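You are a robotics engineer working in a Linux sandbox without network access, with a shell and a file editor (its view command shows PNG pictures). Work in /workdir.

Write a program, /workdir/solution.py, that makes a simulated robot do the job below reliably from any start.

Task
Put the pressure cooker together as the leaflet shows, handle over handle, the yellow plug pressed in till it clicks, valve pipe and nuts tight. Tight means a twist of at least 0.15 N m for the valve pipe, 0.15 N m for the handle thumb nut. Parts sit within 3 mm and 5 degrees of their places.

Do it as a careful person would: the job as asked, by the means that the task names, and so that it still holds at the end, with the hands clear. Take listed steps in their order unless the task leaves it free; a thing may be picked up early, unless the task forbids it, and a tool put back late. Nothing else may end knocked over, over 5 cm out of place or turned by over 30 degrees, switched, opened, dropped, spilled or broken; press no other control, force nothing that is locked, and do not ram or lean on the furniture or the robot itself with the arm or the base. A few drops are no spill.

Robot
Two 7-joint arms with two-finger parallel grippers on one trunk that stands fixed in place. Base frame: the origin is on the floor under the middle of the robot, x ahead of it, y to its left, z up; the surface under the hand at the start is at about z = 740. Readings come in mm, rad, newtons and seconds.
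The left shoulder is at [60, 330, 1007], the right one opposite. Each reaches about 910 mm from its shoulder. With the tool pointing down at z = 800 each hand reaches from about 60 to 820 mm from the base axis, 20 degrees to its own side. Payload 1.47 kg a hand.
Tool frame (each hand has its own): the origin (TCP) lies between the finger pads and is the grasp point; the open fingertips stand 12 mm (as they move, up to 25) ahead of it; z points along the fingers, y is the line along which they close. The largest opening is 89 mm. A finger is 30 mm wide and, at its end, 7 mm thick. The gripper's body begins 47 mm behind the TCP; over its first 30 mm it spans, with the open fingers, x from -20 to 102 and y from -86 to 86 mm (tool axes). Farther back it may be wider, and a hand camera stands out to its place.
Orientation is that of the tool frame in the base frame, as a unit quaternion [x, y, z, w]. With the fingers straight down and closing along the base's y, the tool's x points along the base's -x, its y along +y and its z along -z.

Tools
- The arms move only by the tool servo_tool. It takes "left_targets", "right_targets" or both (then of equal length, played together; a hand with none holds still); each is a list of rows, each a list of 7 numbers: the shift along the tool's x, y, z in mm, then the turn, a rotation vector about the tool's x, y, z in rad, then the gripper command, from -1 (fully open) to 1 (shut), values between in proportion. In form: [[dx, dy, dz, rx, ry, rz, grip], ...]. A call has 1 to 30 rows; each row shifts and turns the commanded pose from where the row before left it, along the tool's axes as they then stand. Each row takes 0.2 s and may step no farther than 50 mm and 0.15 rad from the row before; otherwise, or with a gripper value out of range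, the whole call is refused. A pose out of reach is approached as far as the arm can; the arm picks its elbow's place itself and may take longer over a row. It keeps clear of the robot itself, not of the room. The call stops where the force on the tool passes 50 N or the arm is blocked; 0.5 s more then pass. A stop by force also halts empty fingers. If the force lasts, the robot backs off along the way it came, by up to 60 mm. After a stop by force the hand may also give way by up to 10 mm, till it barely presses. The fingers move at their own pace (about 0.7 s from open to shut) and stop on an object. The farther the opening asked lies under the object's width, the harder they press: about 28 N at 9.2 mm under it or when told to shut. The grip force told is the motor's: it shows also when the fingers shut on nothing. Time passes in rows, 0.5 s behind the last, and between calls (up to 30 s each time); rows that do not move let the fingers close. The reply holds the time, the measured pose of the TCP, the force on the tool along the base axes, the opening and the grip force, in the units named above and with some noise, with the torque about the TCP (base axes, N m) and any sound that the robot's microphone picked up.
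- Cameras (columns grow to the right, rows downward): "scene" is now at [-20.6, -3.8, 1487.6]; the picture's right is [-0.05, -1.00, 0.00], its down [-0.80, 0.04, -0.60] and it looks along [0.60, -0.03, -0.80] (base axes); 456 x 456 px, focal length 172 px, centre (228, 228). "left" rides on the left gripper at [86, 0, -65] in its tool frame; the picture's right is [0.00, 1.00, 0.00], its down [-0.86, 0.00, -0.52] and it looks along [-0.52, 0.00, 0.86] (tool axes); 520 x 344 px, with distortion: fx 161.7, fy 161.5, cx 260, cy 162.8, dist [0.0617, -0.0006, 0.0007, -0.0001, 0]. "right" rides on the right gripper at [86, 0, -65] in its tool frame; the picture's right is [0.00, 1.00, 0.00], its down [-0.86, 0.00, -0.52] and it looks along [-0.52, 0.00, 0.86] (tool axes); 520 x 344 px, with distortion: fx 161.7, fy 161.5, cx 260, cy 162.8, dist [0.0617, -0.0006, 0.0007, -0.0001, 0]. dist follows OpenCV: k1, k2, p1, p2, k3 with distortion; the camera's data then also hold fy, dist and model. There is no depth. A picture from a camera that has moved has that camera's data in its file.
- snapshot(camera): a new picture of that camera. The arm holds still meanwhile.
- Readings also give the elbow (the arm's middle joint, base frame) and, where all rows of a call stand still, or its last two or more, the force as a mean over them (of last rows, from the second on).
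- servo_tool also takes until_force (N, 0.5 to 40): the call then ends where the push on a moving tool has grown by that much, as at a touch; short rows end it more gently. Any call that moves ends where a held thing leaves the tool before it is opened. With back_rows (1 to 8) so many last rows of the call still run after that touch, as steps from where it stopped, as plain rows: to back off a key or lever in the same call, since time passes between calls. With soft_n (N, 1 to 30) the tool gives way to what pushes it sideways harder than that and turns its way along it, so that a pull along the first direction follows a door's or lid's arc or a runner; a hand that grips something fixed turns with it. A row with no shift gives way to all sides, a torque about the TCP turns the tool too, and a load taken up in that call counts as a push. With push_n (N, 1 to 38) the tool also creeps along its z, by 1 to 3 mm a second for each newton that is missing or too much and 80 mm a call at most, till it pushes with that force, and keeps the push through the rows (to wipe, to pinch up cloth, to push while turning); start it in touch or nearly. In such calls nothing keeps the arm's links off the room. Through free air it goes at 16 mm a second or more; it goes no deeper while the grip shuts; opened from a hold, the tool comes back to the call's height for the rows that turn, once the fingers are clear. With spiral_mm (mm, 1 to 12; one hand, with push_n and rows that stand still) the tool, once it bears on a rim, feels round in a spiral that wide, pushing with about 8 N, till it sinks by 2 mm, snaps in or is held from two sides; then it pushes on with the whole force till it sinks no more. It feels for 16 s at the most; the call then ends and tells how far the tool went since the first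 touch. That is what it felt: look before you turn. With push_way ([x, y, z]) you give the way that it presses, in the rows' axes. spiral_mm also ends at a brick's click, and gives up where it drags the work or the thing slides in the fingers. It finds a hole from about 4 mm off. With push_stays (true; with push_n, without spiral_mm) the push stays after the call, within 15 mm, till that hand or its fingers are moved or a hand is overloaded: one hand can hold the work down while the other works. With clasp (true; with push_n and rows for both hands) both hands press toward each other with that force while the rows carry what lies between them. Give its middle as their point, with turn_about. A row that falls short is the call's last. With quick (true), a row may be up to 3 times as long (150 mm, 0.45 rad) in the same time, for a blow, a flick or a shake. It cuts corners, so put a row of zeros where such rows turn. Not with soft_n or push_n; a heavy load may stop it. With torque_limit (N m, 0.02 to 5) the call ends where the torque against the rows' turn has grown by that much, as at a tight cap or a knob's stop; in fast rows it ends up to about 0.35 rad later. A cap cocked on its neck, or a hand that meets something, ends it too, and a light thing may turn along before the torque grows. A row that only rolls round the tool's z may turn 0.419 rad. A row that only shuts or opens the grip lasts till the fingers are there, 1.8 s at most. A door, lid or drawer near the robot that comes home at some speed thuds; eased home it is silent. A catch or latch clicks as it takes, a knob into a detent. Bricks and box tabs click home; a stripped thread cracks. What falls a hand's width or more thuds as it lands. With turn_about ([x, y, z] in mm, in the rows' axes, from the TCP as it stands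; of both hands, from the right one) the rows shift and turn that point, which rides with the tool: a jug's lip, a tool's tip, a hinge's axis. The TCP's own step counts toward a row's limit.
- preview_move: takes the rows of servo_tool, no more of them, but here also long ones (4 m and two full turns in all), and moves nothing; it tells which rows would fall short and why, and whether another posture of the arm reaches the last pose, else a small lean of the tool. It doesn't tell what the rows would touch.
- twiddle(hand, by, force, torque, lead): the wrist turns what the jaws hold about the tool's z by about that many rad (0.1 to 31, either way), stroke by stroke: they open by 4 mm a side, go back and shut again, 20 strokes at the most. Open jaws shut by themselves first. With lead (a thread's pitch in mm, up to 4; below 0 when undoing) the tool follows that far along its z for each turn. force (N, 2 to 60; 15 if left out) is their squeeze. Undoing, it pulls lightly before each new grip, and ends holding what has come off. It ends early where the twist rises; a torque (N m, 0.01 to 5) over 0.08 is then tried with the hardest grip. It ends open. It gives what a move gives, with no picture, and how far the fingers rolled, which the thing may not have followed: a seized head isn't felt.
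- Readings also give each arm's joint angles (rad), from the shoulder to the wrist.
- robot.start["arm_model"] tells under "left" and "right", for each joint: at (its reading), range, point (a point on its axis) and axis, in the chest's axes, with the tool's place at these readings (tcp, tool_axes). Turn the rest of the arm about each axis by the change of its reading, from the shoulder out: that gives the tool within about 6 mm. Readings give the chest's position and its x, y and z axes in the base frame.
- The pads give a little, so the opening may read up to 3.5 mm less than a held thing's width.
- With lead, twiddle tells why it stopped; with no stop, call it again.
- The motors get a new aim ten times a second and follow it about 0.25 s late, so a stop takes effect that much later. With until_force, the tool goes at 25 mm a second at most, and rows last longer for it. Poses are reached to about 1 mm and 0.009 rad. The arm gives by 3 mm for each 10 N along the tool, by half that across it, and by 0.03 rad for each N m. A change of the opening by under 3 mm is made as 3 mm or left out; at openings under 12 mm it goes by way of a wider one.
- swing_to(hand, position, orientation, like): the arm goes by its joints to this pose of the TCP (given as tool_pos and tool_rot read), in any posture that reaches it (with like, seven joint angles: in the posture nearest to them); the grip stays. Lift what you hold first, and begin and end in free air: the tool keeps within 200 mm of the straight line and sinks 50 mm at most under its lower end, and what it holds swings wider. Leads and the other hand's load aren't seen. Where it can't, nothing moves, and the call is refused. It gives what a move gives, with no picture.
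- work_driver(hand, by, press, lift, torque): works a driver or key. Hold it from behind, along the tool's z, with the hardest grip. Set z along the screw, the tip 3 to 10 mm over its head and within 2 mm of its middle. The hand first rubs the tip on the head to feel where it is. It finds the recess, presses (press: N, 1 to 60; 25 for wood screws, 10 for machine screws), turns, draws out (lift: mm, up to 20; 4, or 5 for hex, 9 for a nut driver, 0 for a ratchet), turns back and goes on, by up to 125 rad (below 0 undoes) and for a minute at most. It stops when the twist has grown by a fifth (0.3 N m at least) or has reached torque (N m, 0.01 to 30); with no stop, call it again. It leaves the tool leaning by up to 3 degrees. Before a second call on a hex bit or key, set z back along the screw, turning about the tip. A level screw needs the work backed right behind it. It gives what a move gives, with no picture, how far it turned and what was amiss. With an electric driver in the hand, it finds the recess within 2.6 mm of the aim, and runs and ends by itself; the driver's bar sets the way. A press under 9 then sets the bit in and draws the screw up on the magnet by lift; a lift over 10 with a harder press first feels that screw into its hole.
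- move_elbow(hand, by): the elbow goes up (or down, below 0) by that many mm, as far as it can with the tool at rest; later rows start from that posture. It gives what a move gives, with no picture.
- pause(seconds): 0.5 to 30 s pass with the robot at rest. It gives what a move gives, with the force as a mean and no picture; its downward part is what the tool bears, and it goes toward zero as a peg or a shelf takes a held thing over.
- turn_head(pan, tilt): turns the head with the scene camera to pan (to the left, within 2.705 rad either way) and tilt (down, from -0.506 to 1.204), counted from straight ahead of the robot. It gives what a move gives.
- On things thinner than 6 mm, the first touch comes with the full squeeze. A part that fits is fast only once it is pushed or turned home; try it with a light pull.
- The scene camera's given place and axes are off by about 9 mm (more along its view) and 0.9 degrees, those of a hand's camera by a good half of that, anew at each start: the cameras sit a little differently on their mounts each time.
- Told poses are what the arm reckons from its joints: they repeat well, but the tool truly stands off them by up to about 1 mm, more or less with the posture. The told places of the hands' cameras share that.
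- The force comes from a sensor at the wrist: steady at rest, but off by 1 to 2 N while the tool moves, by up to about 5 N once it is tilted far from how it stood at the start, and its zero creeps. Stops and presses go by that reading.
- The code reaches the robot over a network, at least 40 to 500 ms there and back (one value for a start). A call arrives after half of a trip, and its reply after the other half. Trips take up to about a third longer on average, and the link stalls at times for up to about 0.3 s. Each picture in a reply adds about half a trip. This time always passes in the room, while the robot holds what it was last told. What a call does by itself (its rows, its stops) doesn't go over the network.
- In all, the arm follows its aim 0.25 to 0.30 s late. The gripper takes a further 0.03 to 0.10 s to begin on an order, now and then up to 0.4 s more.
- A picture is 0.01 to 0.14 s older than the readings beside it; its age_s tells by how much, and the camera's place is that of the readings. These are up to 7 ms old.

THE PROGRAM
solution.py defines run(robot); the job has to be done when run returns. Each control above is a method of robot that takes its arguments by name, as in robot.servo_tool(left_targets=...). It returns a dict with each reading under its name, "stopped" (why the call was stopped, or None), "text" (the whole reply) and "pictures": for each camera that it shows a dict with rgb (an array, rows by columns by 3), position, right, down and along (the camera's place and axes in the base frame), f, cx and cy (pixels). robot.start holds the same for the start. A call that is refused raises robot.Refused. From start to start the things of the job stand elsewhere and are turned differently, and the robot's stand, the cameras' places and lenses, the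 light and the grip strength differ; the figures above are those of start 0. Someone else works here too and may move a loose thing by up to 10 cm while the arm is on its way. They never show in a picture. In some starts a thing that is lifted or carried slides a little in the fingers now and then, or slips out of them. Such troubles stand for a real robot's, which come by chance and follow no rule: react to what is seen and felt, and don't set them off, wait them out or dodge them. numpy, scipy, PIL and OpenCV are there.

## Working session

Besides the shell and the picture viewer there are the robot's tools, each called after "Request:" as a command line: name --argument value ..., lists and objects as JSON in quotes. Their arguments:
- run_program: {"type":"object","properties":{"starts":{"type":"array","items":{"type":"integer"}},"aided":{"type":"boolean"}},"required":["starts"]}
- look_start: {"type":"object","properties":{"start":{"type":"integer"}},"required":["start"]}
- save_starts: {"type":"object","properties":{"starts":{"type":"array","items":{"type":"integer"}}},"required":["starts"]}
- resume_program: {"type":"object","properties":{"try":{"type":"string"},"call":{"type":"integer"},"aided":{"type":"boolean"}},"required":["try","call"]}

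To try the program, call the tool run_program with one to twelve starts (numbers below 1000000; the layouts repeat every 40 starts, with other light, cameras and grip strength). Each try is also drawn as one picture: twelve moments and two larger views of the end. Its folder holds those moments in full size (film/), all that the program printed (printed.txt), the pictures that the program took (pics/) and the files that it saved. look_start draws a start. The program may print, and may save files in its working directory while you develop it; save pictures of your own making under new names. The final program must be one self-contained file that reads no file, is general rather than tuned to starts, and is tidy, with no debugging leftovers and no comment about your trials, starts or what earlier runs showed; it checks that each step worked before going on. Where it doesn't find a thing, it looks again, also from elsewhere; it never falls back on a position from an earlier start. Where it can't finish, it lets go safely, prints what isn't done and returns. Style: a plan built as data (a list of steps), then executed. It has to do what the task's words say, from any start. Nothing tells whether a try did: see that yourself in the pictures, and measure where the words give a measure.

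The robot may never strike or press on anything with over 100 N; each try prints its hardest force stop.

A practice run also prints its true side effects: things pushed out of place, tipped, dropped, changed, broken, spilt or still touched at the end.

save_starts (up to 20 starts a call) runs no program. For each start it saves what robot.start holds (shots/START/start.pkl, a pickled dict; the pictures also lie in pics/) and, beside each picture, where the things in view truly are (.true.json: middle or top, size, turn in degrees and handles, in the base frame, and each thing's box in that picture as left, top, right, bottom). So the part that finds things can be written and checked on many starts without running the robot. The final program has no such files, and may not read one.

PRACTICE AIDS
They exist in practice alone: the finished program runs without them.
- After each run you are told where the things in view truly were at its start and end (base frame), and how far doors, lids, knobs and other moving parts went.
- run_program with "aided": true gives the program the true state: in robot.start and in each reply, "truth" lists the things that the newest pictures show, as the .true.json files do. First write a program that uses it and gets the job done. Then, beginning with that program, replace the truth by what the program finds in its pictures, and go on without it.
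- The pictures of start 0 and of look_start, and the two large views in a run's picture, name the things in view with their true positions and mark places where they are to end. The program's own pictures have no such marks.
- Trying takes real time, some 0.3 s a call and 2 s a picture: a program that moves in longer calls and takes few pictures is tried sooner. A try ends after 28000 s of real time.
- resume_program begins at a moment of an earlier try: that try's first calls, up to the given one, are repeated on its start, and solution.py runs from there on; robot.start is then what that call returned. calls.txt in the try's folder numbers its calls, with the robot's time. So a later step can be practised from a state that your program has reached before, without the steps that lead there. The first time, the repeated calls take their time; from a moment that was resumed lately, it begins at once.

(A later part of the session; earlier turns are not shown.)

View /workdir/tmp/m.png

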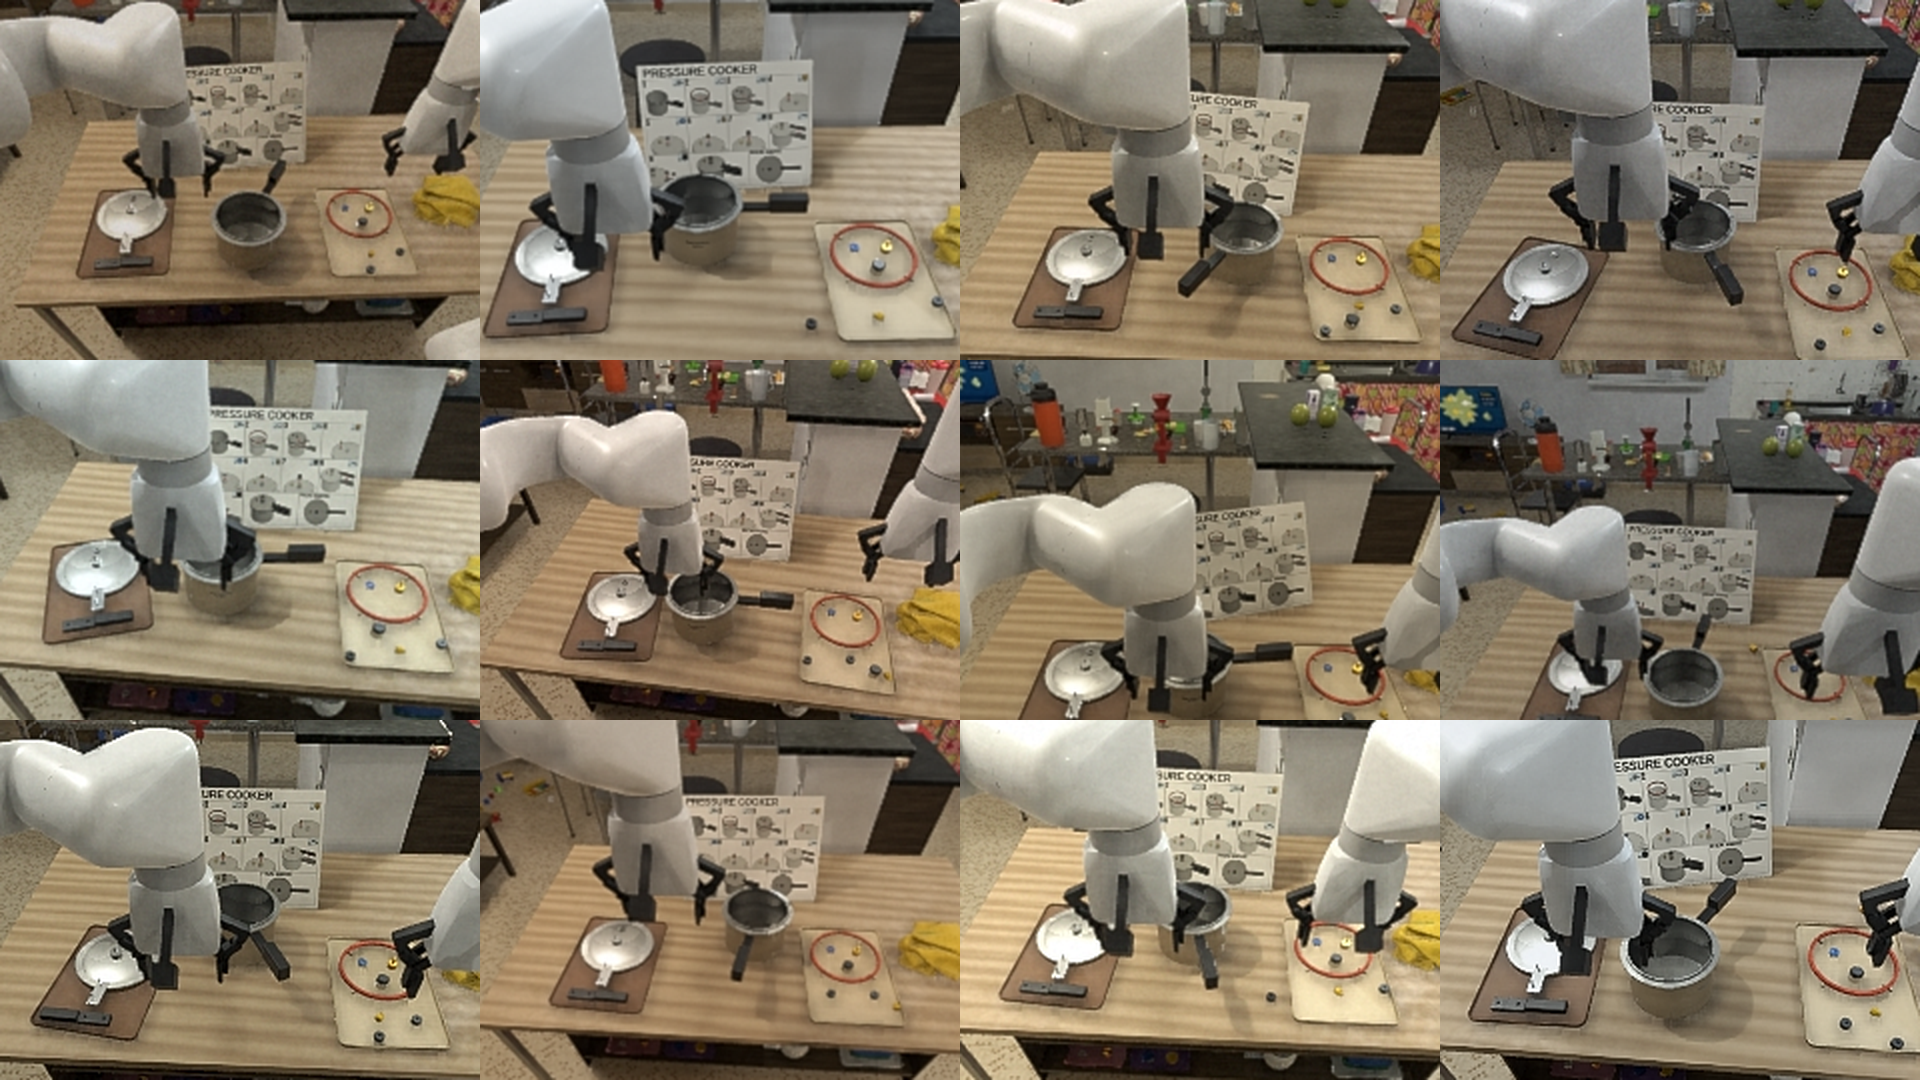

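```bash
cd /workdir; cat > tmp/lay.py <<'E'
import json,pickle
short={'small pressure cooker pot':'pot','lid gasket':'gask','small pressure cooker lid':'lid','valve washer':'wash','valve weight':'wt','lid handle':'hdl','safety plug':'plug','valve pipe':'pipe','handle thumb nut':'nut'}
for s in range(40):
    th={}
    for c in ['scene','left','right']:
        d=json.load(open(f'shots/{s}/pics/000_{c}.true.json'))
        for t in d['things']:
            th[(t['name'],tuple(t['centre']))]=t
    o=[]
    for n in short:
      for t in th.values():
        if t['name']==n and short[n] not in ('pot','lid'):
            c=t['centre']; o.append(f"{short[n]} {c[0]:.0f},{c[1]:.0f},{c[2]:.0f}"+(f" y{t['yaw']:.0f}" if short[n]=='hdl' else '')+(f" T{t['tilt']}" if t['tilt'] else ''))
    print(s,'|'.join(o), [t['name'] for t in th.values() if t['name'] not in short and 'tray' not in t['name']] or '')
E
python3 tmp/lay.py
```

```text
0 gask 663,-367,756|wash 688,-333,753|wt 623,-367,757|hdl 509,292,753 y-89|plug 513,-365,754|pipe 682,-402,759|nut 463,-350,752|nut 518,-444,752 
1 gask 660,-343,756|wash 685,-308,753|wt 620,-344,757|hdl 505,334,753 y-87|plug 498,-317,752 T90|pipe 681,-378,759|nut 482,-182,748|nut 530,-443,752 
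2 gask 715,-335,756|wash 740,-300,753|wt 544,-305,757|hdl 554,315,753 y-91|plug 590,-332,752 T90|pipe 735,-370,759|nut 520,-245,752|nut 582,-411,752 
3 gask 665,-335,756|wash 690,-300,753|wt 625,-335,757|hdl 511,377,753 y-104|plug 515,-335,754|pipe 685,-370,759|nut 484,-273,752|nut 525,-405,752 
4 gask 715,-285,756|wash 740,-250,753|wt 594,-250,757|hdl 568,368,753 y-73|plug 547,-292,752 T90|pipe 735,-320,759|nut 521,-184,752|nut 571,-382,752 
5 gask 660,-244,756|wash 687,-210,753|wt 498,-299,757|hdl 489,380,753 y-85|plug 490,-331,752 T90|pipe 678,-280,759|nut 511,-137,752|nut 527,-245,752 
6 gask 715,-335,756|wash 740,-300,753|wt 578,-308,757|hdl 540,299,753 y-90|plug 595,-395,752 T90|pipe 735,-370,759|nut 552,-252,752|nut 559,-357,752 
7 gask 715,-335,756|wash 740,-300,753|wt 675,-335,757|hdl 542,284,753 y-91|plug 561,-358,752 T90|pipe 825,-194,751 T90|nut 534,-183,748|nut 560,-395,752 
8 gask 715,-285,756|wash 740,-250,753|wt 675,-285,757|hdl 548,387,753 y86|plug 575,-264,752 T90|pipe 735,-320,759|nut 522,-253,752|nut 568,-339,752 
9 gask 665,-285,756|wash 690,-250,753|wt 625,-285,757|hdl 494,356,753 y-93|plug 505,-386,752 T90|pipe 685,-320,759|nut 533,-230,752|nut 535,-338,752 
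10 gask 715,-285,756|wash 740,-250,753|wt 675,-285,757|hdl 556,365,753 y-94|plug 581,-279,752 T90|pipe 735,-320,759|nut 561,-126,748|nut 595,-382,752 
11 gask 665,-285,756|wash 690,-250,753|wt 625,-285,757|hdl 497,375,753 y-89|plug 534,-311,752 T90|pipe 829,-345,751 T90|nut 464,-335,752|nut 501,-247,752 
12 gask 660,-249,756|wash 686,-216,753|wt 620,-248,757|hdl 478,387,753 y-89|plug 535,-314,752 T90|pipe 678,-285,759|nut 469,-163,752|nut 491,-259,752 
13 gask 665,-285,756|wash 690,-250,753|wt 498,-371,757|hdl 504,323,753 y-87|plug 522,-239,752 T90|pipe 685,-320,759|nut 469,-219,752|nut 544,-327,752 
14 gask 715,-285,756|wash 740,-250,753|wt 675,-285,757|hdl 543,374,753 y-86|plug 584,-239,752 T90|pipe 735,-320,759|nut 546,-112,748|nut 540,-358,752 
15 gask 665,-235,756|wash 690,-200,753|wt 625,-235,757|hdl 511,409,753 y-91|plug 524,-201,752 T90|pipe 685,-270,759|nut 513,-81,748|nut 503,-240,752 ['yellow t-shirt']
16 gask 715,-285,756|wt 675,-285,757|hdl 536,389,753 y-96|plug 568,-265,752 T90|pipe 735,-320,759|nut 541,-186,752|nut 583,-340,752 
17 gask 665,-385,756|wash 690,-350,753|wt 505,-390,757|hdl 518,294,753 y-107|plug 512,-481,752 T90|pipe 685,-420,759|nut 478,-336,752|nut 510,-445,752 
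18 gask 663,-396,756|wash 689,-361,753|wt 623,-395,757|hdl 493,148,753 y-81|plug 491,-382,752 T90|pipe 682,-431,759|nut 514,-236,748|nut 503,-478,752 
19 gask 712,-286,756|wash 738,-252,753|wt 672,-285,757|hdl 553,375,753 y-86|plug 594,-263,752 T90|pipe 731,-322,759|nut 550,-196,752|nut 553,-374,752 
20 gask 665,-235,756|wash 690,-200,753|wt 625,-235,757|hdl 480,395,753 y-101|plug 519,-185,752 T90|pipe 685,-270,759|nut 479,-286,752|nut 523,-316,752 
21 gask 665,-385,756|wash 690,-350,753|wt 625,-385,757|hdl 490,216,753 y-88|plug 526,-467,752 T90|pipe 685,-420,759|nut 510,-208,748|nut 491,-420,752 
22 gask 665,-285,756|wash 690,-250,753|wt 625,-285,757|hdl 496,333,753 y-94|plug 513,-308,752 T90|pipe 685,-320,759|nut 464,-253,752|nut 537,-242,752 
23 gask 713,-205,756|wash 738,-170,753|wt 673,-205,757|hdl 559,519,753 y-97|plug 580,-186,752 T90|pipe 733,-240,759|nut 521,-146,752|nut 548,-292,752 
24 gask 665,-285,756|wash 690,-250,753|wt 625,-285,757|hdl 485,325,753 y-82|plug 517,-244,752 T90|pipe 685,-320,759|nut 498,-184,752|nut 508,-323,752 
25 gask 715,-335,756|wash 740,-300,753|wt 675,-335,757|hdl 562,247,753 y-70|plug 565,-335,754|pipe 735,-370,759|nut 552,-248,752|nut 594,-401,752 
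26 gask 715,-335,756|wash 740,-300,753|wt 675,-335,757|hdl 547,290,753 y-80|plug 548,-383,752 T90|pipe 735,-370,759|nut 517,-257,752|nut 564,-425,752 
27 gask 665,-235,756|wash 690,-200,753|wt 625,-235,757|hdl 502,418,753 y-93|plug 497,-316,752 T90|pipe 685,-270,759|nut 515,-92,748|nut 521,-274,752 
28 gask 714,-291,756|wash 740,-257,753|wt 674,-290,757|hdl 548,344,753 y-87|plug 564,-286,754|pipe 733,-327,759|nut 584,-228,752|nut 557,-346,752 
29 gask 715,-285,756|wash 740,-250,753|wt 675,-285,757|hdl 550,432,753 y-107|plug 576,-239,752 T90|pipe 735,-320,759|nut 509,-149,748|nut 579,-367,752 
30 gask 665,-235,756|wash 690,-200,753|wt 625,-235,757|hdl 469,421,753 y-91|plug 523,-208,752 T90|pipe 685,-270,759|nut 473,-51,748|nut 516,-244,752 
31 gask 715,-335,756|wash 740,-300,753|wt 675,-335,757|hdl 545,349,753 y-106|plug 543,-431,752 T90|pipe 735,-370,759|nut 517,-165,748|nut 586,-323,752 
32 gask 665,-335,756|wash 690,-300,753|wt 625,-335,757|hdl 469,356,753 y-90|plug 517,-289,752 T90|pipe 685,-370,759|nut 509,-184,748|nut 521,-329,752 
33 gask 664,-275,756|wash 681,-236,753|wt 625,-283,757|hdl 510,382,753 y-91|plug 517,-306,754|pipe 734,-165,755 T90|nut 500,-155,748|nut 539,-402,752 
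34 gask 715,-235,756|wash 740,-200,753|wt 675,-235,757|hdl 513,426,753 y-88|plug 558,-312,752 T90|pipe 735,-270,759|nut 545,-67,748|nut 575,-272,752 
35 gask 665,-335,756|wash 690,-300,753|wt 625,-335,757|hdl 499,372,753 y76|plug 551,-320,752 T90|pipe 685,-370,759|nut 472,-292,752|nut 510,-395,752 
36 gask 665,-285,756|wash 690,-250,753|wt 625,-285,757|hdl 507,351,753 y-80|plug 542,-247,752 T90|pipe 795,-298,751 T90|nut 464,-287,752|nut 510,-345,752 
37 gask 665,-285,756|wash 690,-250,753|wt 625,-285,757|hdl 509,345,753 y-89|plug 547,-254,752 T90|pipe 685,-320,759|nut 474,-290,752|nut 542,-323,752 
38 gask 715,-285,756|wash 740,-250,753|wt 675,-285,757|hdl 558,354,753 y-98|plug 544,-300,752 T90|pipe 735,-320,759|nut 512,-124,748|nut 580,-267,752 
39 gask 664,-395,756|wash 689,-360,753|wt 624,-395,757|hdl 502,274,753 y-85|plug 531,-408,752 T90|pipe 685,-430,759|nut 487,-325,752|nut 497,-473,752 
```

```bash
cd /workdir; cat > lib0.py <<'E'
import numpy as np, cv2, pickle, time
from scipy.spatial.transform import Rotation as Rot
def U(v): v=np.asarray(v,float); return v/np.linalg.norm(v)
def Rz(a): return Rot.from_rotvec([0,0,a]).as_matrix()
def Rx(a): return Rot.from_rotvec([a,0,0]).as_matrix()
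def Ry(a): return Rot.from_rotvec([0,a,0]).as_matrix()
DOWN=np.diag([-1.,1,-1])
D=np.radians
def down(yaw=0,pitch=0): return Rz(D(yaw))@DOWN@Ry(D(pitch))
class Bot:
    def __init__(s,robot):
        s.r=robot; s.last=robot.start; s.grip={'left':-1.,'right':-1.}; s.n=0
    def pose(s,h):
        return np.array(s.last[h+'_tool_pos'],float),Rot.from_quat(s.last[h+'_tool_rot']).as_matrix()
    def call(s,name,**k):
        s.last=getattr(s.r,name)(**k); return s.last
    def rows(s,p0,R0,p1,R1,g,step=45,ang=0.14):
        rv=Rot.from_matrix(R0.T@R1).as_rotvec()
        n=int(max(1,np.ceil(np.linalg.norm(p1-p0)/step),np.ceil(np.linalg.norm(rv)/ang)))
        out=[];R=R0
        for i in range(n):
            out.append(list(R.T@(p1-p0)/n)+list(rv/n)+[g]); R=R@Rot.from_rotvec(rv/n).as_matrix()
        return [[float(x) for x in r] for r in out]
    def move(s,h,p,R=None,g=None,step=45,ang=0.14,**k):
        p0,R0=s.pose(h)
        if R is None: R=R0
        if g is not None: s.grip[h]=g
        rows=s.rows(p0,R0,np.asarray(p,float),R,s.grip[h],step,ang)
        for i in range(0,len(rows),30):
            r=s.call('servo_tool',**{h+'_targets':rows[i:i+30]},**k)
            if r['stopped']: print('STOP',r['stopped']); break
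        q,Q=s.pose(h)
        print(h,'->',np.round(q,1),'err',np.round(q-p,1),round(np.degrees(Rot.from_matrix(Q.T@R).magnitude()),1),'F',s.last[h+'_force'],'w',s.last[h+'_gripper_width'],'pics',list(s.last.get('pictures',{})))
        return s.last
    def snap(s,cam,name=None):
        r=s.call('snapshot',camera=cam); p=r['pictures'][cam]
        if name: pickle.dump((p,r.get('truth')),open(name+'.pkl','wb'))
        return p
E
python3 - <<'E'
import numpy as np,pickle
d=pickle.load(open('/workdir/shots/1/start.pkl','rb'))['pictures']['scene']
def ray(u,v): return d['along']+d['right']*(u-d['cx'])/d['f']+d['down']*(v-d['cy'])/d['f']
for u,v in [(108+(812-480)/2,100+182/2),(108+(645-480)/2,100+186/2)]:
    r=ray(u,v); p=d['position']+r*(740-d['position'][2])/r[2]; print(p)
for u,v in [(108+(812-480)/2,100+60/2),(108+(637-480)/2,100+63/2)]:
    r=ray(u,v); print([ (d['position']+r*(x-d['position'][0])/r[0]).round() for x in (950,1000,1050)])
E
```

```text
[ 964.22565479 -263.67085202  740.        ]
[953.51370082 184.84372674 740.        ]
[array([ 950., -212., 1076.]), array([1000., -223., 1054.]), array([1050., -233., 1032.])]
[array([ 950.,  162., 1072.]), array([1000.,  170., 1050.]), array([1050.,  178., 1028.])]
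```

```bash
cd /workdir; cat lib0.py > solution.py; cat >> solution.py <<'E'
CAM=np.array([86,0,-65.])
def run(robot):
    b=Bot(robot)
    print(robot.start.keys())
    h='left'
    R=down(0,-45)
    print(R)
    for c in [(700,90,1020),(790,200,1000),(790,90,1000),(790,-20,1000),(790,-20,900),(790,90,900),(790,200,900)]:
        b.move(h,np.array(c)-R@CAM,R)
        p=b.snap(h)
        print(p['position'],p['along'])
    print(b.last['text'])
E
python3 -c "
exec(open('/workdir/lib0.py').read())
print(down(0,-45)); print(down(0,45))"
```

```text
[[-0.70710678  0.          0.70710678]
 [ 0.          1.          0.        ]
 [-0.70710678  0.         -0.70710678]]
[[-0.70710678  0.         -0.70710678]
 [ 0.          1.          0.        ]
 [ 0.70710678  0.         -0.70710678]]
```

Request:
run_program --starts '[5]' --aided true

```text
start 5: the program crashed; ended at 4 s after 2 calls; force stops 0; side effects: none; picture: runs/004_start5/film.png
truly, at the start (base frame, mm): small pressure cooker pot middle [617.0, 77.0, 805.0], turned -90.0 degrees; lid gasket middle [660.0, -244.0, 756.0], turned -93.0 degrees; small pressure cooker lid middle [640.0, 394.0, 767.0], turned -175.0 degrees; valve washer middle [687.0, -210.0, 753.0], turned -93.0 degrees; valve weight middle [498.0, -299.0, 757.0], turned 99.0 degrees; lid handle middle [489.0, 380.0, 753.0], turned -85.0 degrees; safety plug middle [490.0, -331.0, 752.0], turned -159.0 degrees; valve pipe middle [678.0, -280.0, 759.0], turned -93.0 degrees; handle thumb nut middle [511.0, -137.0, 752.0], turned 35.0 degrees; handle thumb nut middle [527.0, -245.0, 752.0], turned 14.0 degrees; beige tray middle [610.0, -241.0, 746.0], turned -93.0 degrees; brown tray middle [613.0, 392.0, 746.0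], turned -85.0 degrees
truly, at the end (base frame, mm): small pressure cooker pot middle [617.0, 77.0, 805.0], turned -90.0 degrees; lid gasket middle [660.0, -244.0, 756.0], turned -93.0 degrees; small pressure cooker lid middle [640.0, 394.0, 767.0], turned -175.0 degrees; valve washer middle [687.0, -210.0, 753.0], turned -93.0 degrees; valve weight middle [498.0, -299.0, 757.0], turned 99.0 degrees; lid handle middle [489.0, 380.0, 753.0], turned -85.0 degrees; safety plug middle [490.0, -331.0, 752.0], turned -159.0 degrees; valve pipe middle [678.0, -280.0, 759.0], turned -93.0 degrees; handle thumb nut middle [511.0, -137.0, 752.0], turned 35.0 degrees; handle thumb nut middle [527.0, -245.0, 752.0], turned 14.0 degrees; cooker leaflet middle [997.0, 124.0, 873.0], turned -89.0 degrees; beige tray middle [610.0, -241.0, 746.0], turned -93.0 degrees
dict_keys(['stopped', 'text', 't', 'left_tool_pos', 'left_tool_rot', 'left_force', 'left_wrist_torque', 'left_gripper_width', 'left_grip_force', 'left_joint angles', 'left_elbow', 'right_tool_pos', 'right_tool_rot', 'right_force', 'right_wrist_torque', 'right_gripper_width', 'right_grip_force', 'right_joint angles', 'right_elbow', 'chest position', 'chest axes', 'head pan, tilt', 'truth', 'pictures', 'arm_model'])
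[[-0.70710678  0.          0.70710678]
 [ 0.          1.          0.        ]
 [-0.70710678  0.         -0.70710678]]
left -> [ 806.5   89.4 1035.3] err [-0.3 -0.6  0.5] 0.2 F [0.0, -0.2, 0.0] w 88.9 pics []
[ 699.2   90.3 1021.7] [ 0.9703 -0.0033 -0.242 ]
Traceback (most recent call last):
  File "solution.py", line 47, in run
    b.move(h,np.array(c)-R@CAM,R)
    ~~~~~~^^^^^^^^^^^^^^^^^^^^^^^
  File "solution.py", line 25, in move
    p0,R0=s.pose(h)
          ~~~~~~^^^
  File "solution.py", line 14, in pose
    return np.array(s.last[h+'_tool_pos'],float),Rot.from_quat(s.last[h+'_tool_rot']).as_matrix()
                    ~~~~~~^^^^^^^^^^^^^^^
KeyError: 'left_tool_pos'
```

```bash
cd /workdir; sed -i 's/s.last=getattr(s.r,name)(\*\*k); return s.last/r=getattr(s.r,name)(**k); s.last={**s.last,**r}; return r/' lib0.py
cat lib0.py > solution.py; cat >> solution.py <<'E'
CAM=np.array([86,0,-65.])
def run(robot):
    b=Bot(robot)
    h='left'
    R=down(0,-45)
    for c in [(740,124,980),(830,230,980),(830,124,980),(830,20,980),(820,20,900),(820,124,900),(820,230,900),(800,230,830),(800,124,830),(800,20,830)][:7]:
        b.move(h,np.array(c)-R@CAM,R)
        p=b.snap(h)
    print(b.last['text'])
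    print([t for t in b.last['truth'] if 'leaf' in t['name']])
E

```

```text
(no output)
```

Request:
run_program --starts '[5]' --aided true

```text
start 5: the program ran to its end; ended at 15 s after 14 calls; force stops 0; side effects: none; picture: runs/005_start5/film.png
truly, at the start (base frame, mm): small pressure cooker pot middle [617.0, 77.0, 805.0], turned -90.0 degrees; lid gasket middle [660.0, -244.0, 756.0], turned -93.0 degrees; small pressure cooker lid middle [640.0, 394.0, 767.0], turned -175.0 degrees; valve washer middle [687.0, -210.0, 753.0], turned -93.0 degrees; valve weight middle [498.0, -299.0, 757.0], turned 99.0 degrees; lid handle middle [489.0, 380.0, 753.0], turned -85.0 degrees; safety plug middle [490.0, -331.0, 752.0], turned -159.0 degrees; valve pipe middle [678.0, -280.0, 759.0], turned -93.0 degrees; handle thumb nut middle [511.0, -137.0, 752.0], turned 35.0 degrees; handle thumb nut middle [527.0, -245.0, 752.0], turned 14.0 degrees; beige tray middle [610.0, -241.0, 746.0], turned -93.0 degrees; brown tray middle [613.0, 392.0, 746.0], turned -85.0 degrees
truly, at the end (base frame, mm): small pressure cooker pot middle [617.0, 77.0, 805.0], turned -90.0 degrees; lid gasket middle [660.0, -244.0, 756.0], turned -93.0 degrees; small pressure cooker lid middle [640.0, 394.0, 767.0], turned -175.0 degrees; valve washer middle [687.0, -210.0, 753.0], turned -93.0 degrees; valve weight middle [498.0, -299.0, 757.0], turned 99.0 degrees; lid handle middle [489.0, 380.0, 753.0], turned -85.0 degrees; safety plug middle [490.0, -331.0, 752.0], turned -159.0 degrees; valve pipe middle [678.0, -280.0, 759.0], turned -93.0 degrees; handle thumb nut middle [511.0, -137.0, 752.0], turned 35.0 degrees; handle thumb nut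 middle [527.0, -245.0, 752.0], turned 14.0 degrees; cooker leaflet middle [997.0, 124.0, 873.0], turned -89.0 degrees; brown tray middle [613.0, 392.0, 746.0], turned -85.0 degrees; beige tray middle [610.0, -241.0, 746.0], turned -93.0 degrees
left -> [847.2 124.  996.1] err [0.4 0.  1.3] 0.3 F [-0.1, 0.0, 0.1] w 88.9 pics []
left -> [918.  210.6 993.1] err [-18.8 -19.4  -1.7] 0.1 F [0.1, -0.1, -0.4] w 88.9 pics []
left -> [917.6 208.  995. ] err [-19.2  84.    0.2] 0.2 F [-0.2, -0.2, 0.1] w 88.9 pics []
left -> [916.2 199.5 993.2] err [-20.6 179.5  -1.6] 0.2 F [0.1, 0.4, 0.1] w 88.9 pics []
left -> [915.4 189.7 988.6] err [-11.4 169.7  73.8] 0.1 F [0.1, 0.0, 0.1] w 88.9 pics []
left -> [915.3 182.1 980.9] err [-11.5  58.1  66.1] 0.1 F [-0.2, 0.0, -0.3] w 88.9 pics []
left -> [927.  230.5 914.1] err [ 0.2  0.5 -0.7] 0.1 F [-0.1, 0.0, -0.2] w 88.9 pics []
taken
[{'name': 'cooker leaflet', 'centre': [997.0, 124.0, 873.0], 'size': [420.0, 193.0, 265.0], 'yaw': -89.0, 'tilt': 0, 'foot_top_z': [740.0, 1005.0]}]
```

```bash
cd /workdir; ls runs/005_start5 runs/005_start5/pics; cat runs/005_start5/calls.txt | cut -c1-200; python3 -c "
from PIL import Image
import glob
fs=sorted(glob.glob('runs/005_start5/pics/*left.png'))
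im=Image.open(fs[1]).rotate(180).resize((1560,1032),Image.LANCZOS); im.save('tmp/m.png')"
```

```text
runs/005_start5:
calls.txt
film
film.png
pics
printed.txt
solution.py

runs/005_start5/pics:
000_left.json
000_left.png
000_right.json
000_right.png
000_scene.json
000_scene.png
002_left.json
002_left.png
005_left.json
005_left.png
007_left.json
007_left.png
009_left.json
009_left.png
012_left.json
012_left.png
014_left.json
014_left.png
016_left.json
016_left.png
1 3.5 s servo_tool
2 3.9 s snapshot
3 5.7 s servo_tool
4 6.0 s snapshot
5 7.4 s servo_tool
6 7.7 s snapshot
7 9.6 s servo_tool
8 10.0 s snapshot
9 11.1 s servo_tool
10 11.4 s snapshot
11 12.8 s servo_tool
12 13.1 s snapshot
13 14.7 s servo_tool
14 15.0 s snapshot
```

View /workdir/tmp/m.png

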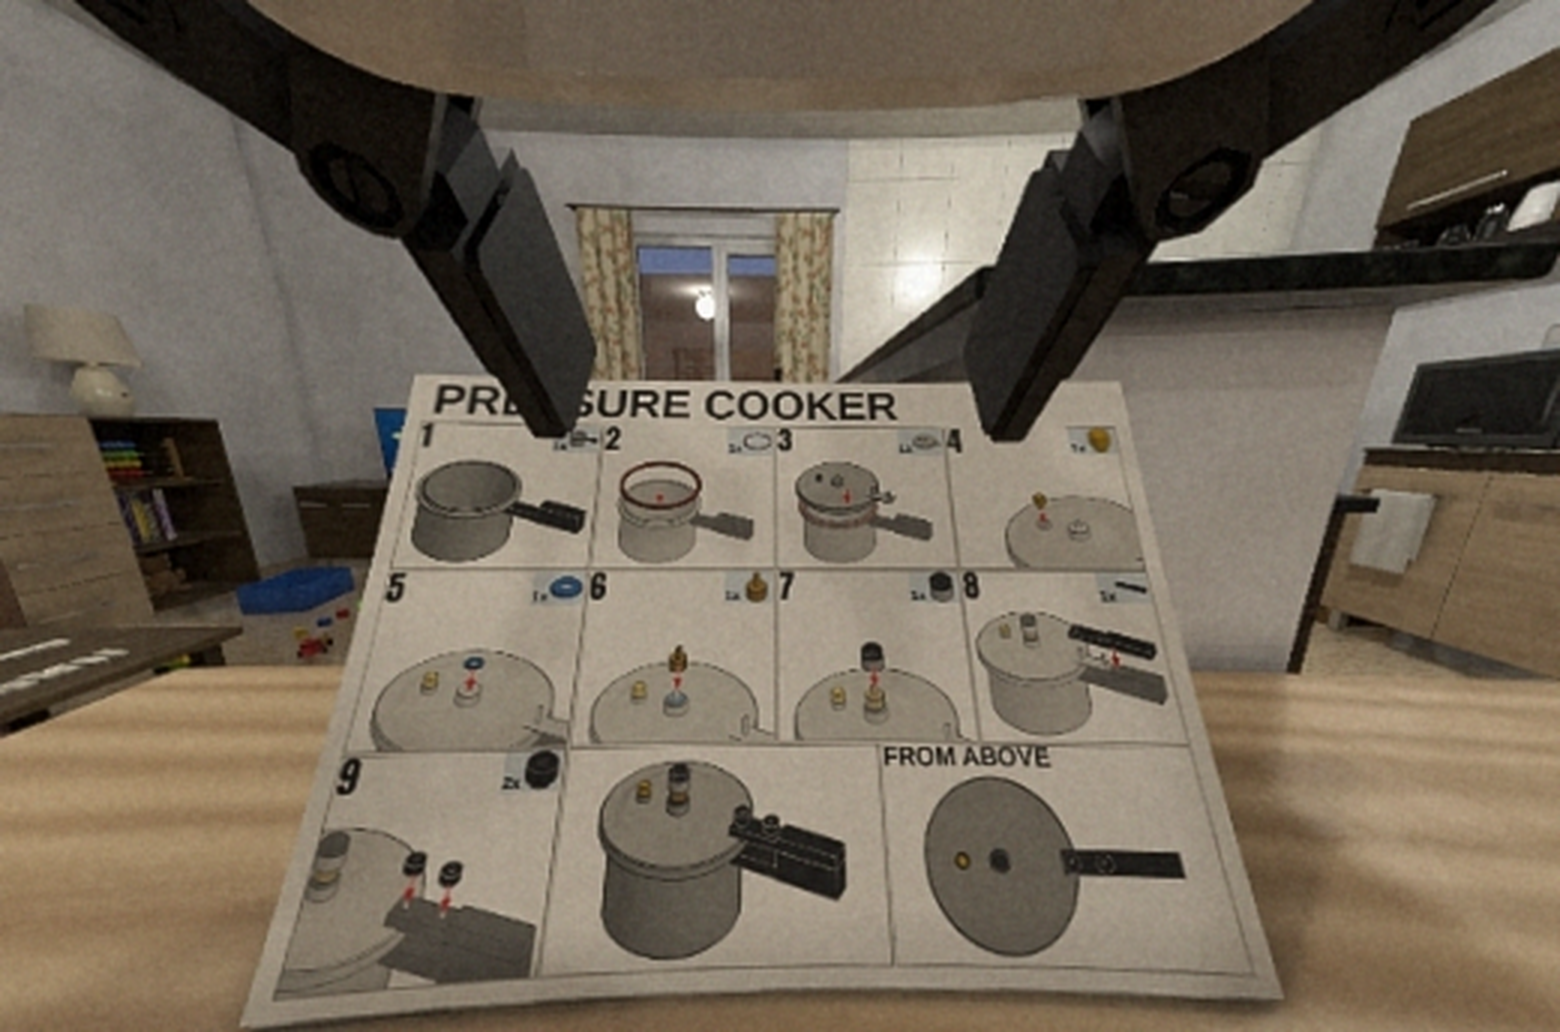

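```bash
cd /workdir; python3 -c "
from PIL import Image
import glob
fs=sorted(glob.glob('runs/005_start5/pics/*left.png'))
W=Image.new('RGB',(1560,1400))
W.paste(Image.open(fs[-1]).rotate(180).crop((60,110,450,344)).resize((1560,936),Image.LANCZOS),(0,0))
W.paste(Image.open(fs[-2]).rotate(180).crop((130,110,520,226)).resize((1560,464),Image.LANCZOS),(0,936))
W.save('tmp/m.png')"
```

```text
(no output)
```

View /workdir/tmp/m.png

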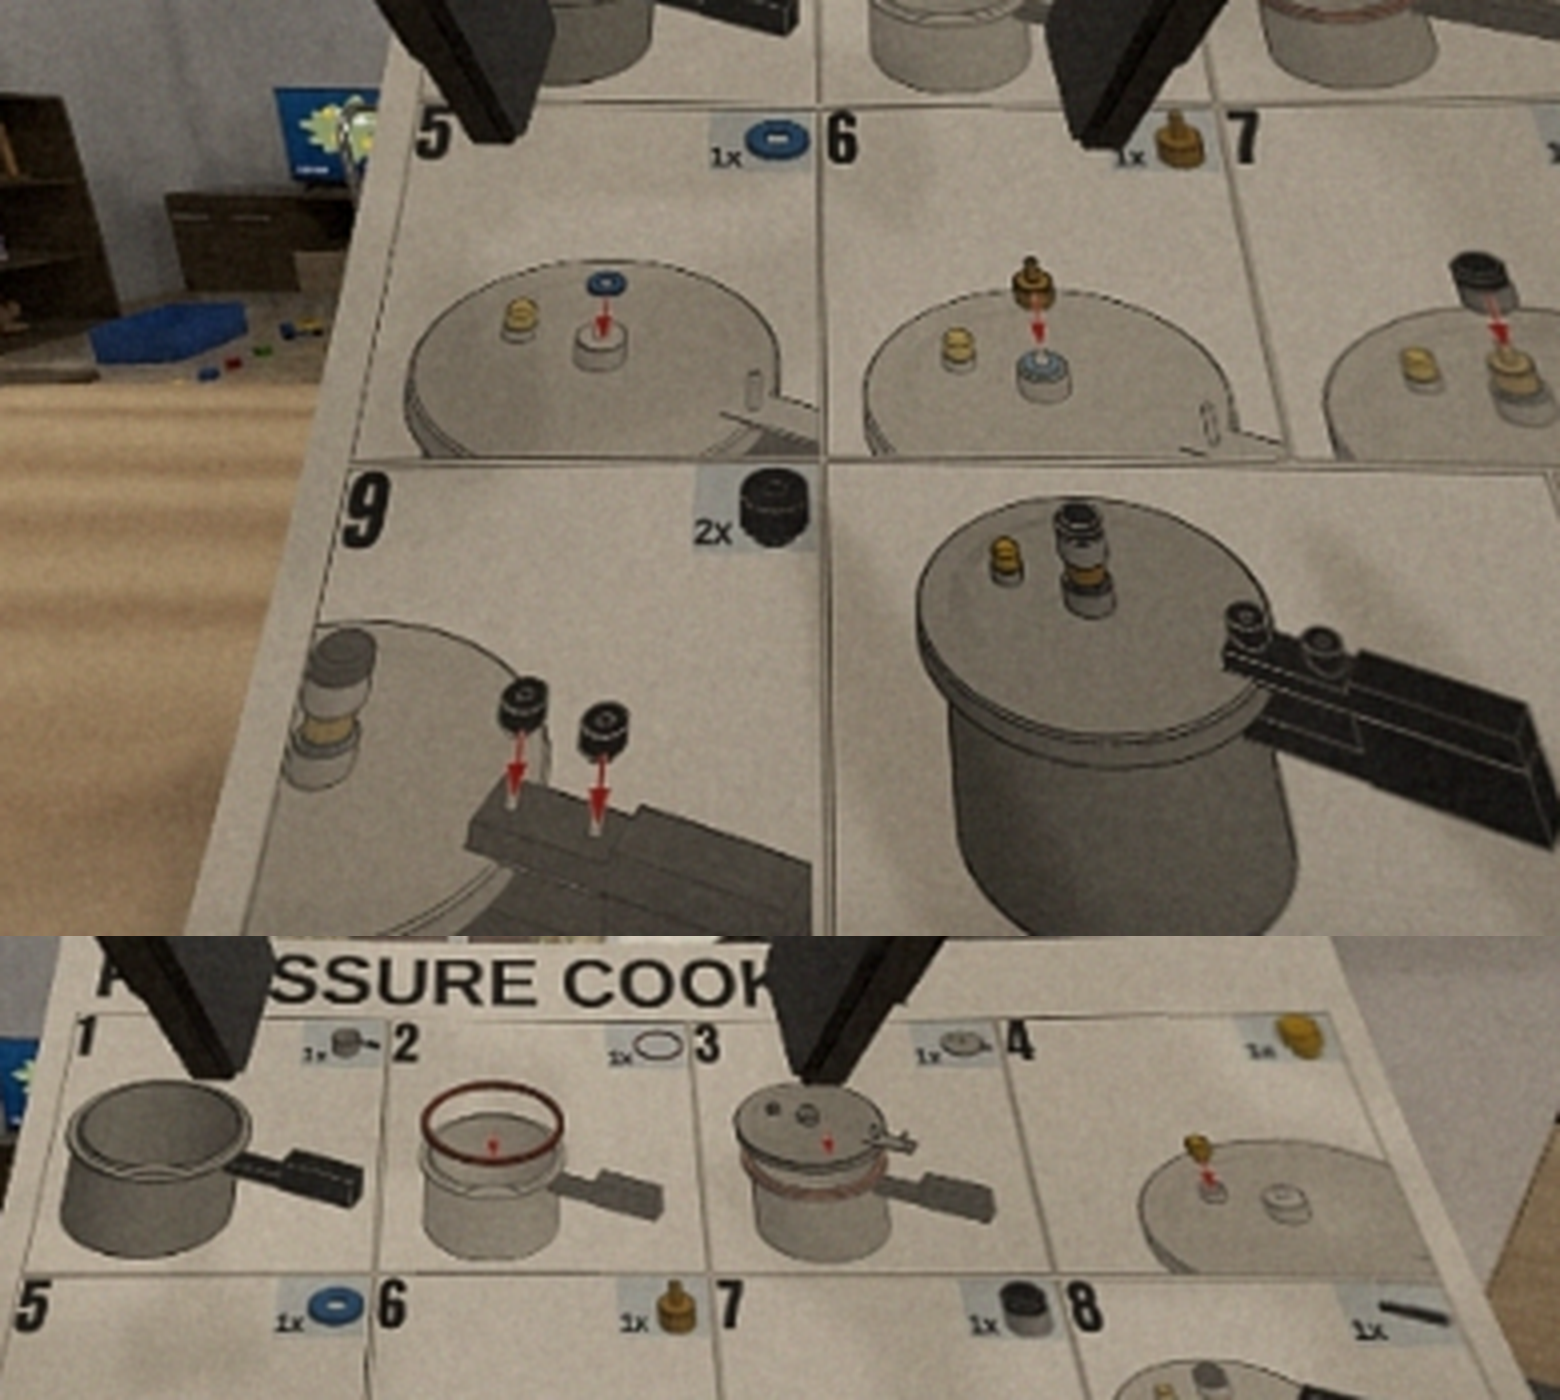

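```bash
cd /workdir; cat lib0.py > solution.py; cat >> solution.py <<'E'
CAM=np.array([86,0,-65.])
def run(robot):
    b=Bot(robot)
    def cam(h,c,R,name):
        b.move(h,np.array(c)-R@CAM,R)
        b.snap(h,name)
    h='right'
    R=down(0,0)
    cam(h,(560,-340,960),R,'a0')
    cam(h,(610,-367,865),R,'a1')
    cam(h,(660,-367,865),R,'a2')
    cam(h,(470,-390,860),R,'a3')
    cam(h,(460,-367,880),down(0,-30),'a4')
    cam(h,(530,-367,810),down(0,-45),'a5')
    cam(h,(410,-367,790),down(0,-45),'a6')
    cam(h,(460,-367,1000),down(0,-30),'a7')
    cam(h,(530,-45,1000),down(0,0),'a8')
    cam(h,(600,-90,975),down(0,0),'a9')
    cam(h,(440,-45,920),down(0,-45),'a10')
    cam(h,(460,-367,1000),down(0,0),'a11')
    h='left'
    cam(h,(560,296,960),R,'b0')
    cam(h,(670,296,890),R,'b1')
    cam(h,(490,296,875),R,'b2')
    cam(h,(430,296,830),down(0,-45),'b3')
    cam(h,(580,296,820),down(0,-45),'b4')
E

```

```text
(no output)
```

Request:
run_program --starts '[0]' --aided true

```text
start 0: the program ran to its end; ended at 48 s after 34 calls; force stops 0; side effects: none; picture: runs/006_start0/film.png
truly, at the start (base frame, mm): small pressure cooker pot middle [628.0, -70.0, 805.0], turned -27.0 degrees; lid gasket middle [663.0, -367.0, 756.0], turned -91.0 degrees; small pressure cooker lid middle [660.0, 296.0, 767.0], turned -179.0 degrees; valve washer middle [688.0, -333.0, 753.0], turned -91.0 degrees; valve weight middle [623.0, -367.0, 757.0], turned -91.0 degrees; lid handle middle [509.0, 292.0, 753.0], turned -89.0 degrees; safety plug middle [513.0, -365.0, 754.0], turned -91.0 degrees; valve pipe middle [682.0, -402.0, 759.0], turned -91.0 degrees; handle thumb nut middle [463.0, -350.0, 752.0], turned -119.0 degrees; handle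 thumb nut middle [518.0, -444.0, 752.0], turned -27.0 degrees; beige tray middle [613.0, -366.0, 746.0], turned -91.0 degrees; brown tray middle [634.0, 295.0, 746.0], turned -89.0 degrees
truly, at the end (base frame, mm): small pressure cooker pot middle [628.0, -70.0, 805.0], turned -27.0 degrees; lid gasket middle [663.0, -367.0, 756.0], turned -91.0 degrees; small pressure cooker lid middle [660.0, 296.0, 767.0], turned -179.0 degrees; valve washer middle [688.0, -333.0, 753.0], turned -91.0 degrees; valve weight middle [623.0, -367.0, 757.0], turned -91.0 degrees; lid handle middle [509.0, 292.0, 753.0], turned -89.0 degrees; safety plug middle [513.0, -365.0, 754.0], turned -91.0 degrees; valve pipe middle [682.0, -402.0, 759.0], turned -91.0 degrees; handle thumb nut middle [463.0, -350.0, 752.0], turned -119.0 degrees; handle thumb nut middle [518.0, -444.0, 752.0], turned -27.0 degrees; brown tray middle [634.0, 295.0, 746.0], turned -89.0 degrees; beige tray middle [613.0, -366.0, 746.0], turned -91.0 degrees; yellow t-shirt middle [711.0, -651.0, 762.0], its own corners (two of the hem, then the upper outer ends) [[661.0, -674.0, 743.0], [715.0, -645.0, 742.0], [744.0, -712.0, 741.0], [668.0, -536.0, 741.0]], the middle of its top edge [757.0, -615.0, 742.0], 22% lying open; cooker leaflet middle [995.0, -30.0, 873.0], turned -85.0 degrees
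right -> [ 646.4 -339.5  895. ] err [0.4 0.5 0. ] 0.3 F [0.0, -0.1, 0.5] w 88.8 pics []
right -> [ 695.9 -367.4  800.1] err [-0.1 -0.4  0.1] 0.2 F [-0.2, 0.3, 0.3] w 88.8 pics []
right -> [ 746.  -367.3  800.4] err [ 0.  -0.3  0.4] 0.6 F [0.5, -0.4, -0.3] w 88.8 pics []
right -> [ 555.7 -390.8  794.1] err [-0.3 -0.8 -0.9] 0.3 F [-0.1, 0.1, 0.1] w 88.8 pics []
right -> [ 567.  -366.8  867.2] err [0.  0.2 0.5] 0.1 F [-0.3, -0.5, 0.1] w 88.8 pics []
right -> [ 637.4 -366.8  824.8] err [ 0.6  0.2 -0. ] 0.4 F [-0.3, -0.2, 0.0] w 88.8 pics []
right -> [ 516.4 -366.5  805.2] err [-0.4  0.5  0.4] 0.3 F [0.0, -0.2, -0.4] w 88.8 pics []
right -> [ 567.5 -367.3  986.5] err [ 0.5 -0.3 -0.2] 0.1 F [-0.4, 0.0, -0.2] w 88.8 pics []
right -> [616.6 -46.4 934.3] err [ 0.6 -1.4 -0.7] 0.2 F [-0.2, 0.3, 0.1] w 88.8 pics []
right -> [685.4 -87.7 910.5] err [-0.6  2.3  0.5] 0.3 F [-0.2, -0.1, -0.3] w 88.8 pics []
right -> [546.6 -45.8 933.9] err [-0.2 -0.8 -0.9] 0.3 F [-0.4, 0.0, 0.0] w 88.8 pics []
right -> [ 544.7 -366.9  935.9] err [-1.3  0.1  0.9] 0.3 F [0.3, -0.1, -0.2] w 88.8 pics []
left -> [645.7 295.2 895.4] err [-0.3 -0.8  0.4] 0.1 F [0.0, 0.1, -0.1] w 88.8 pics []
left -> [755.4 295.8 823.8] err [-0.6 -0.2 -1.2] 0.3 F [0.0, 0.0, -0.5] w 88.8 pics []
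left -> [577.5 295.9 809.9] err [ 1.5 -0.1 -0.1] 0.4 F [0.4, -0.1, -0.1] w 88.8 pics []
left -> [536.6 295.3 844.7] err [-0.2 -0.7 -0.1] 0.2 F [0.5, 0.1, 0.1] w 88.8 pics []
left -> [687.2 296.4 835.3] err [0.4 0.4 0.5] 0.2 F [0.6, -0.2, 0.2] w 88.8 pics []
```

```bash
cd /workdir; ls runs/006_start0 ; cat > mont.py <<'E'
import sys,pickle,numpy as np
from PIL import Image,ImageDraw
def load(f):
    if f.endswith('.pkl'): return Image.fromarray(pickle.load(open(f,'rb'))[0]['rgb'])
    return Image.open(f).convert('RGB')
def mont(items,cols,out='tmp/m.png',size=None,rot=True):
    ims=[]
    for it in items:
        if isinstance(it,str): it=(it,None)
        im=load(it[0]) if isinstance(it[0],str) else Image.fromarray(it[0])
        if it[1]: im=im.crop(it[1])
        if rot: im=im.rotate(180)
        if size: im=im.resize(size,Image.BICUBIC)
        ims.append(im)
    w,h=ims[0].size
    W=Image.new('RGB',(w*cols,h*((len(ims)+cols-1)//cols)))
    for i,im in enumerate(ims): W.paste(im,((i%cols)*w,(i//cols)*h))
    W.save(out)
E
python3 -c "
from mont import *
mont(['runs/006_start0/a%d.pkl'%i for i in (1,3,5,6)],2,size=(1040,688))"
```

```text
a0.pkl
a1.pkl
a10.pkl
a11.pkl
a2.pkl
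a3.pkl
a4.pkl
a5.pkl
a6.pkl
a7.pkl
a8.pkl
a9.pkl
b0.pkl
b1.pkl
b2.pkl
b3.pkl
b4.pkl
calls.txt
film
film.png
pics
printed.txt
solution.py
```

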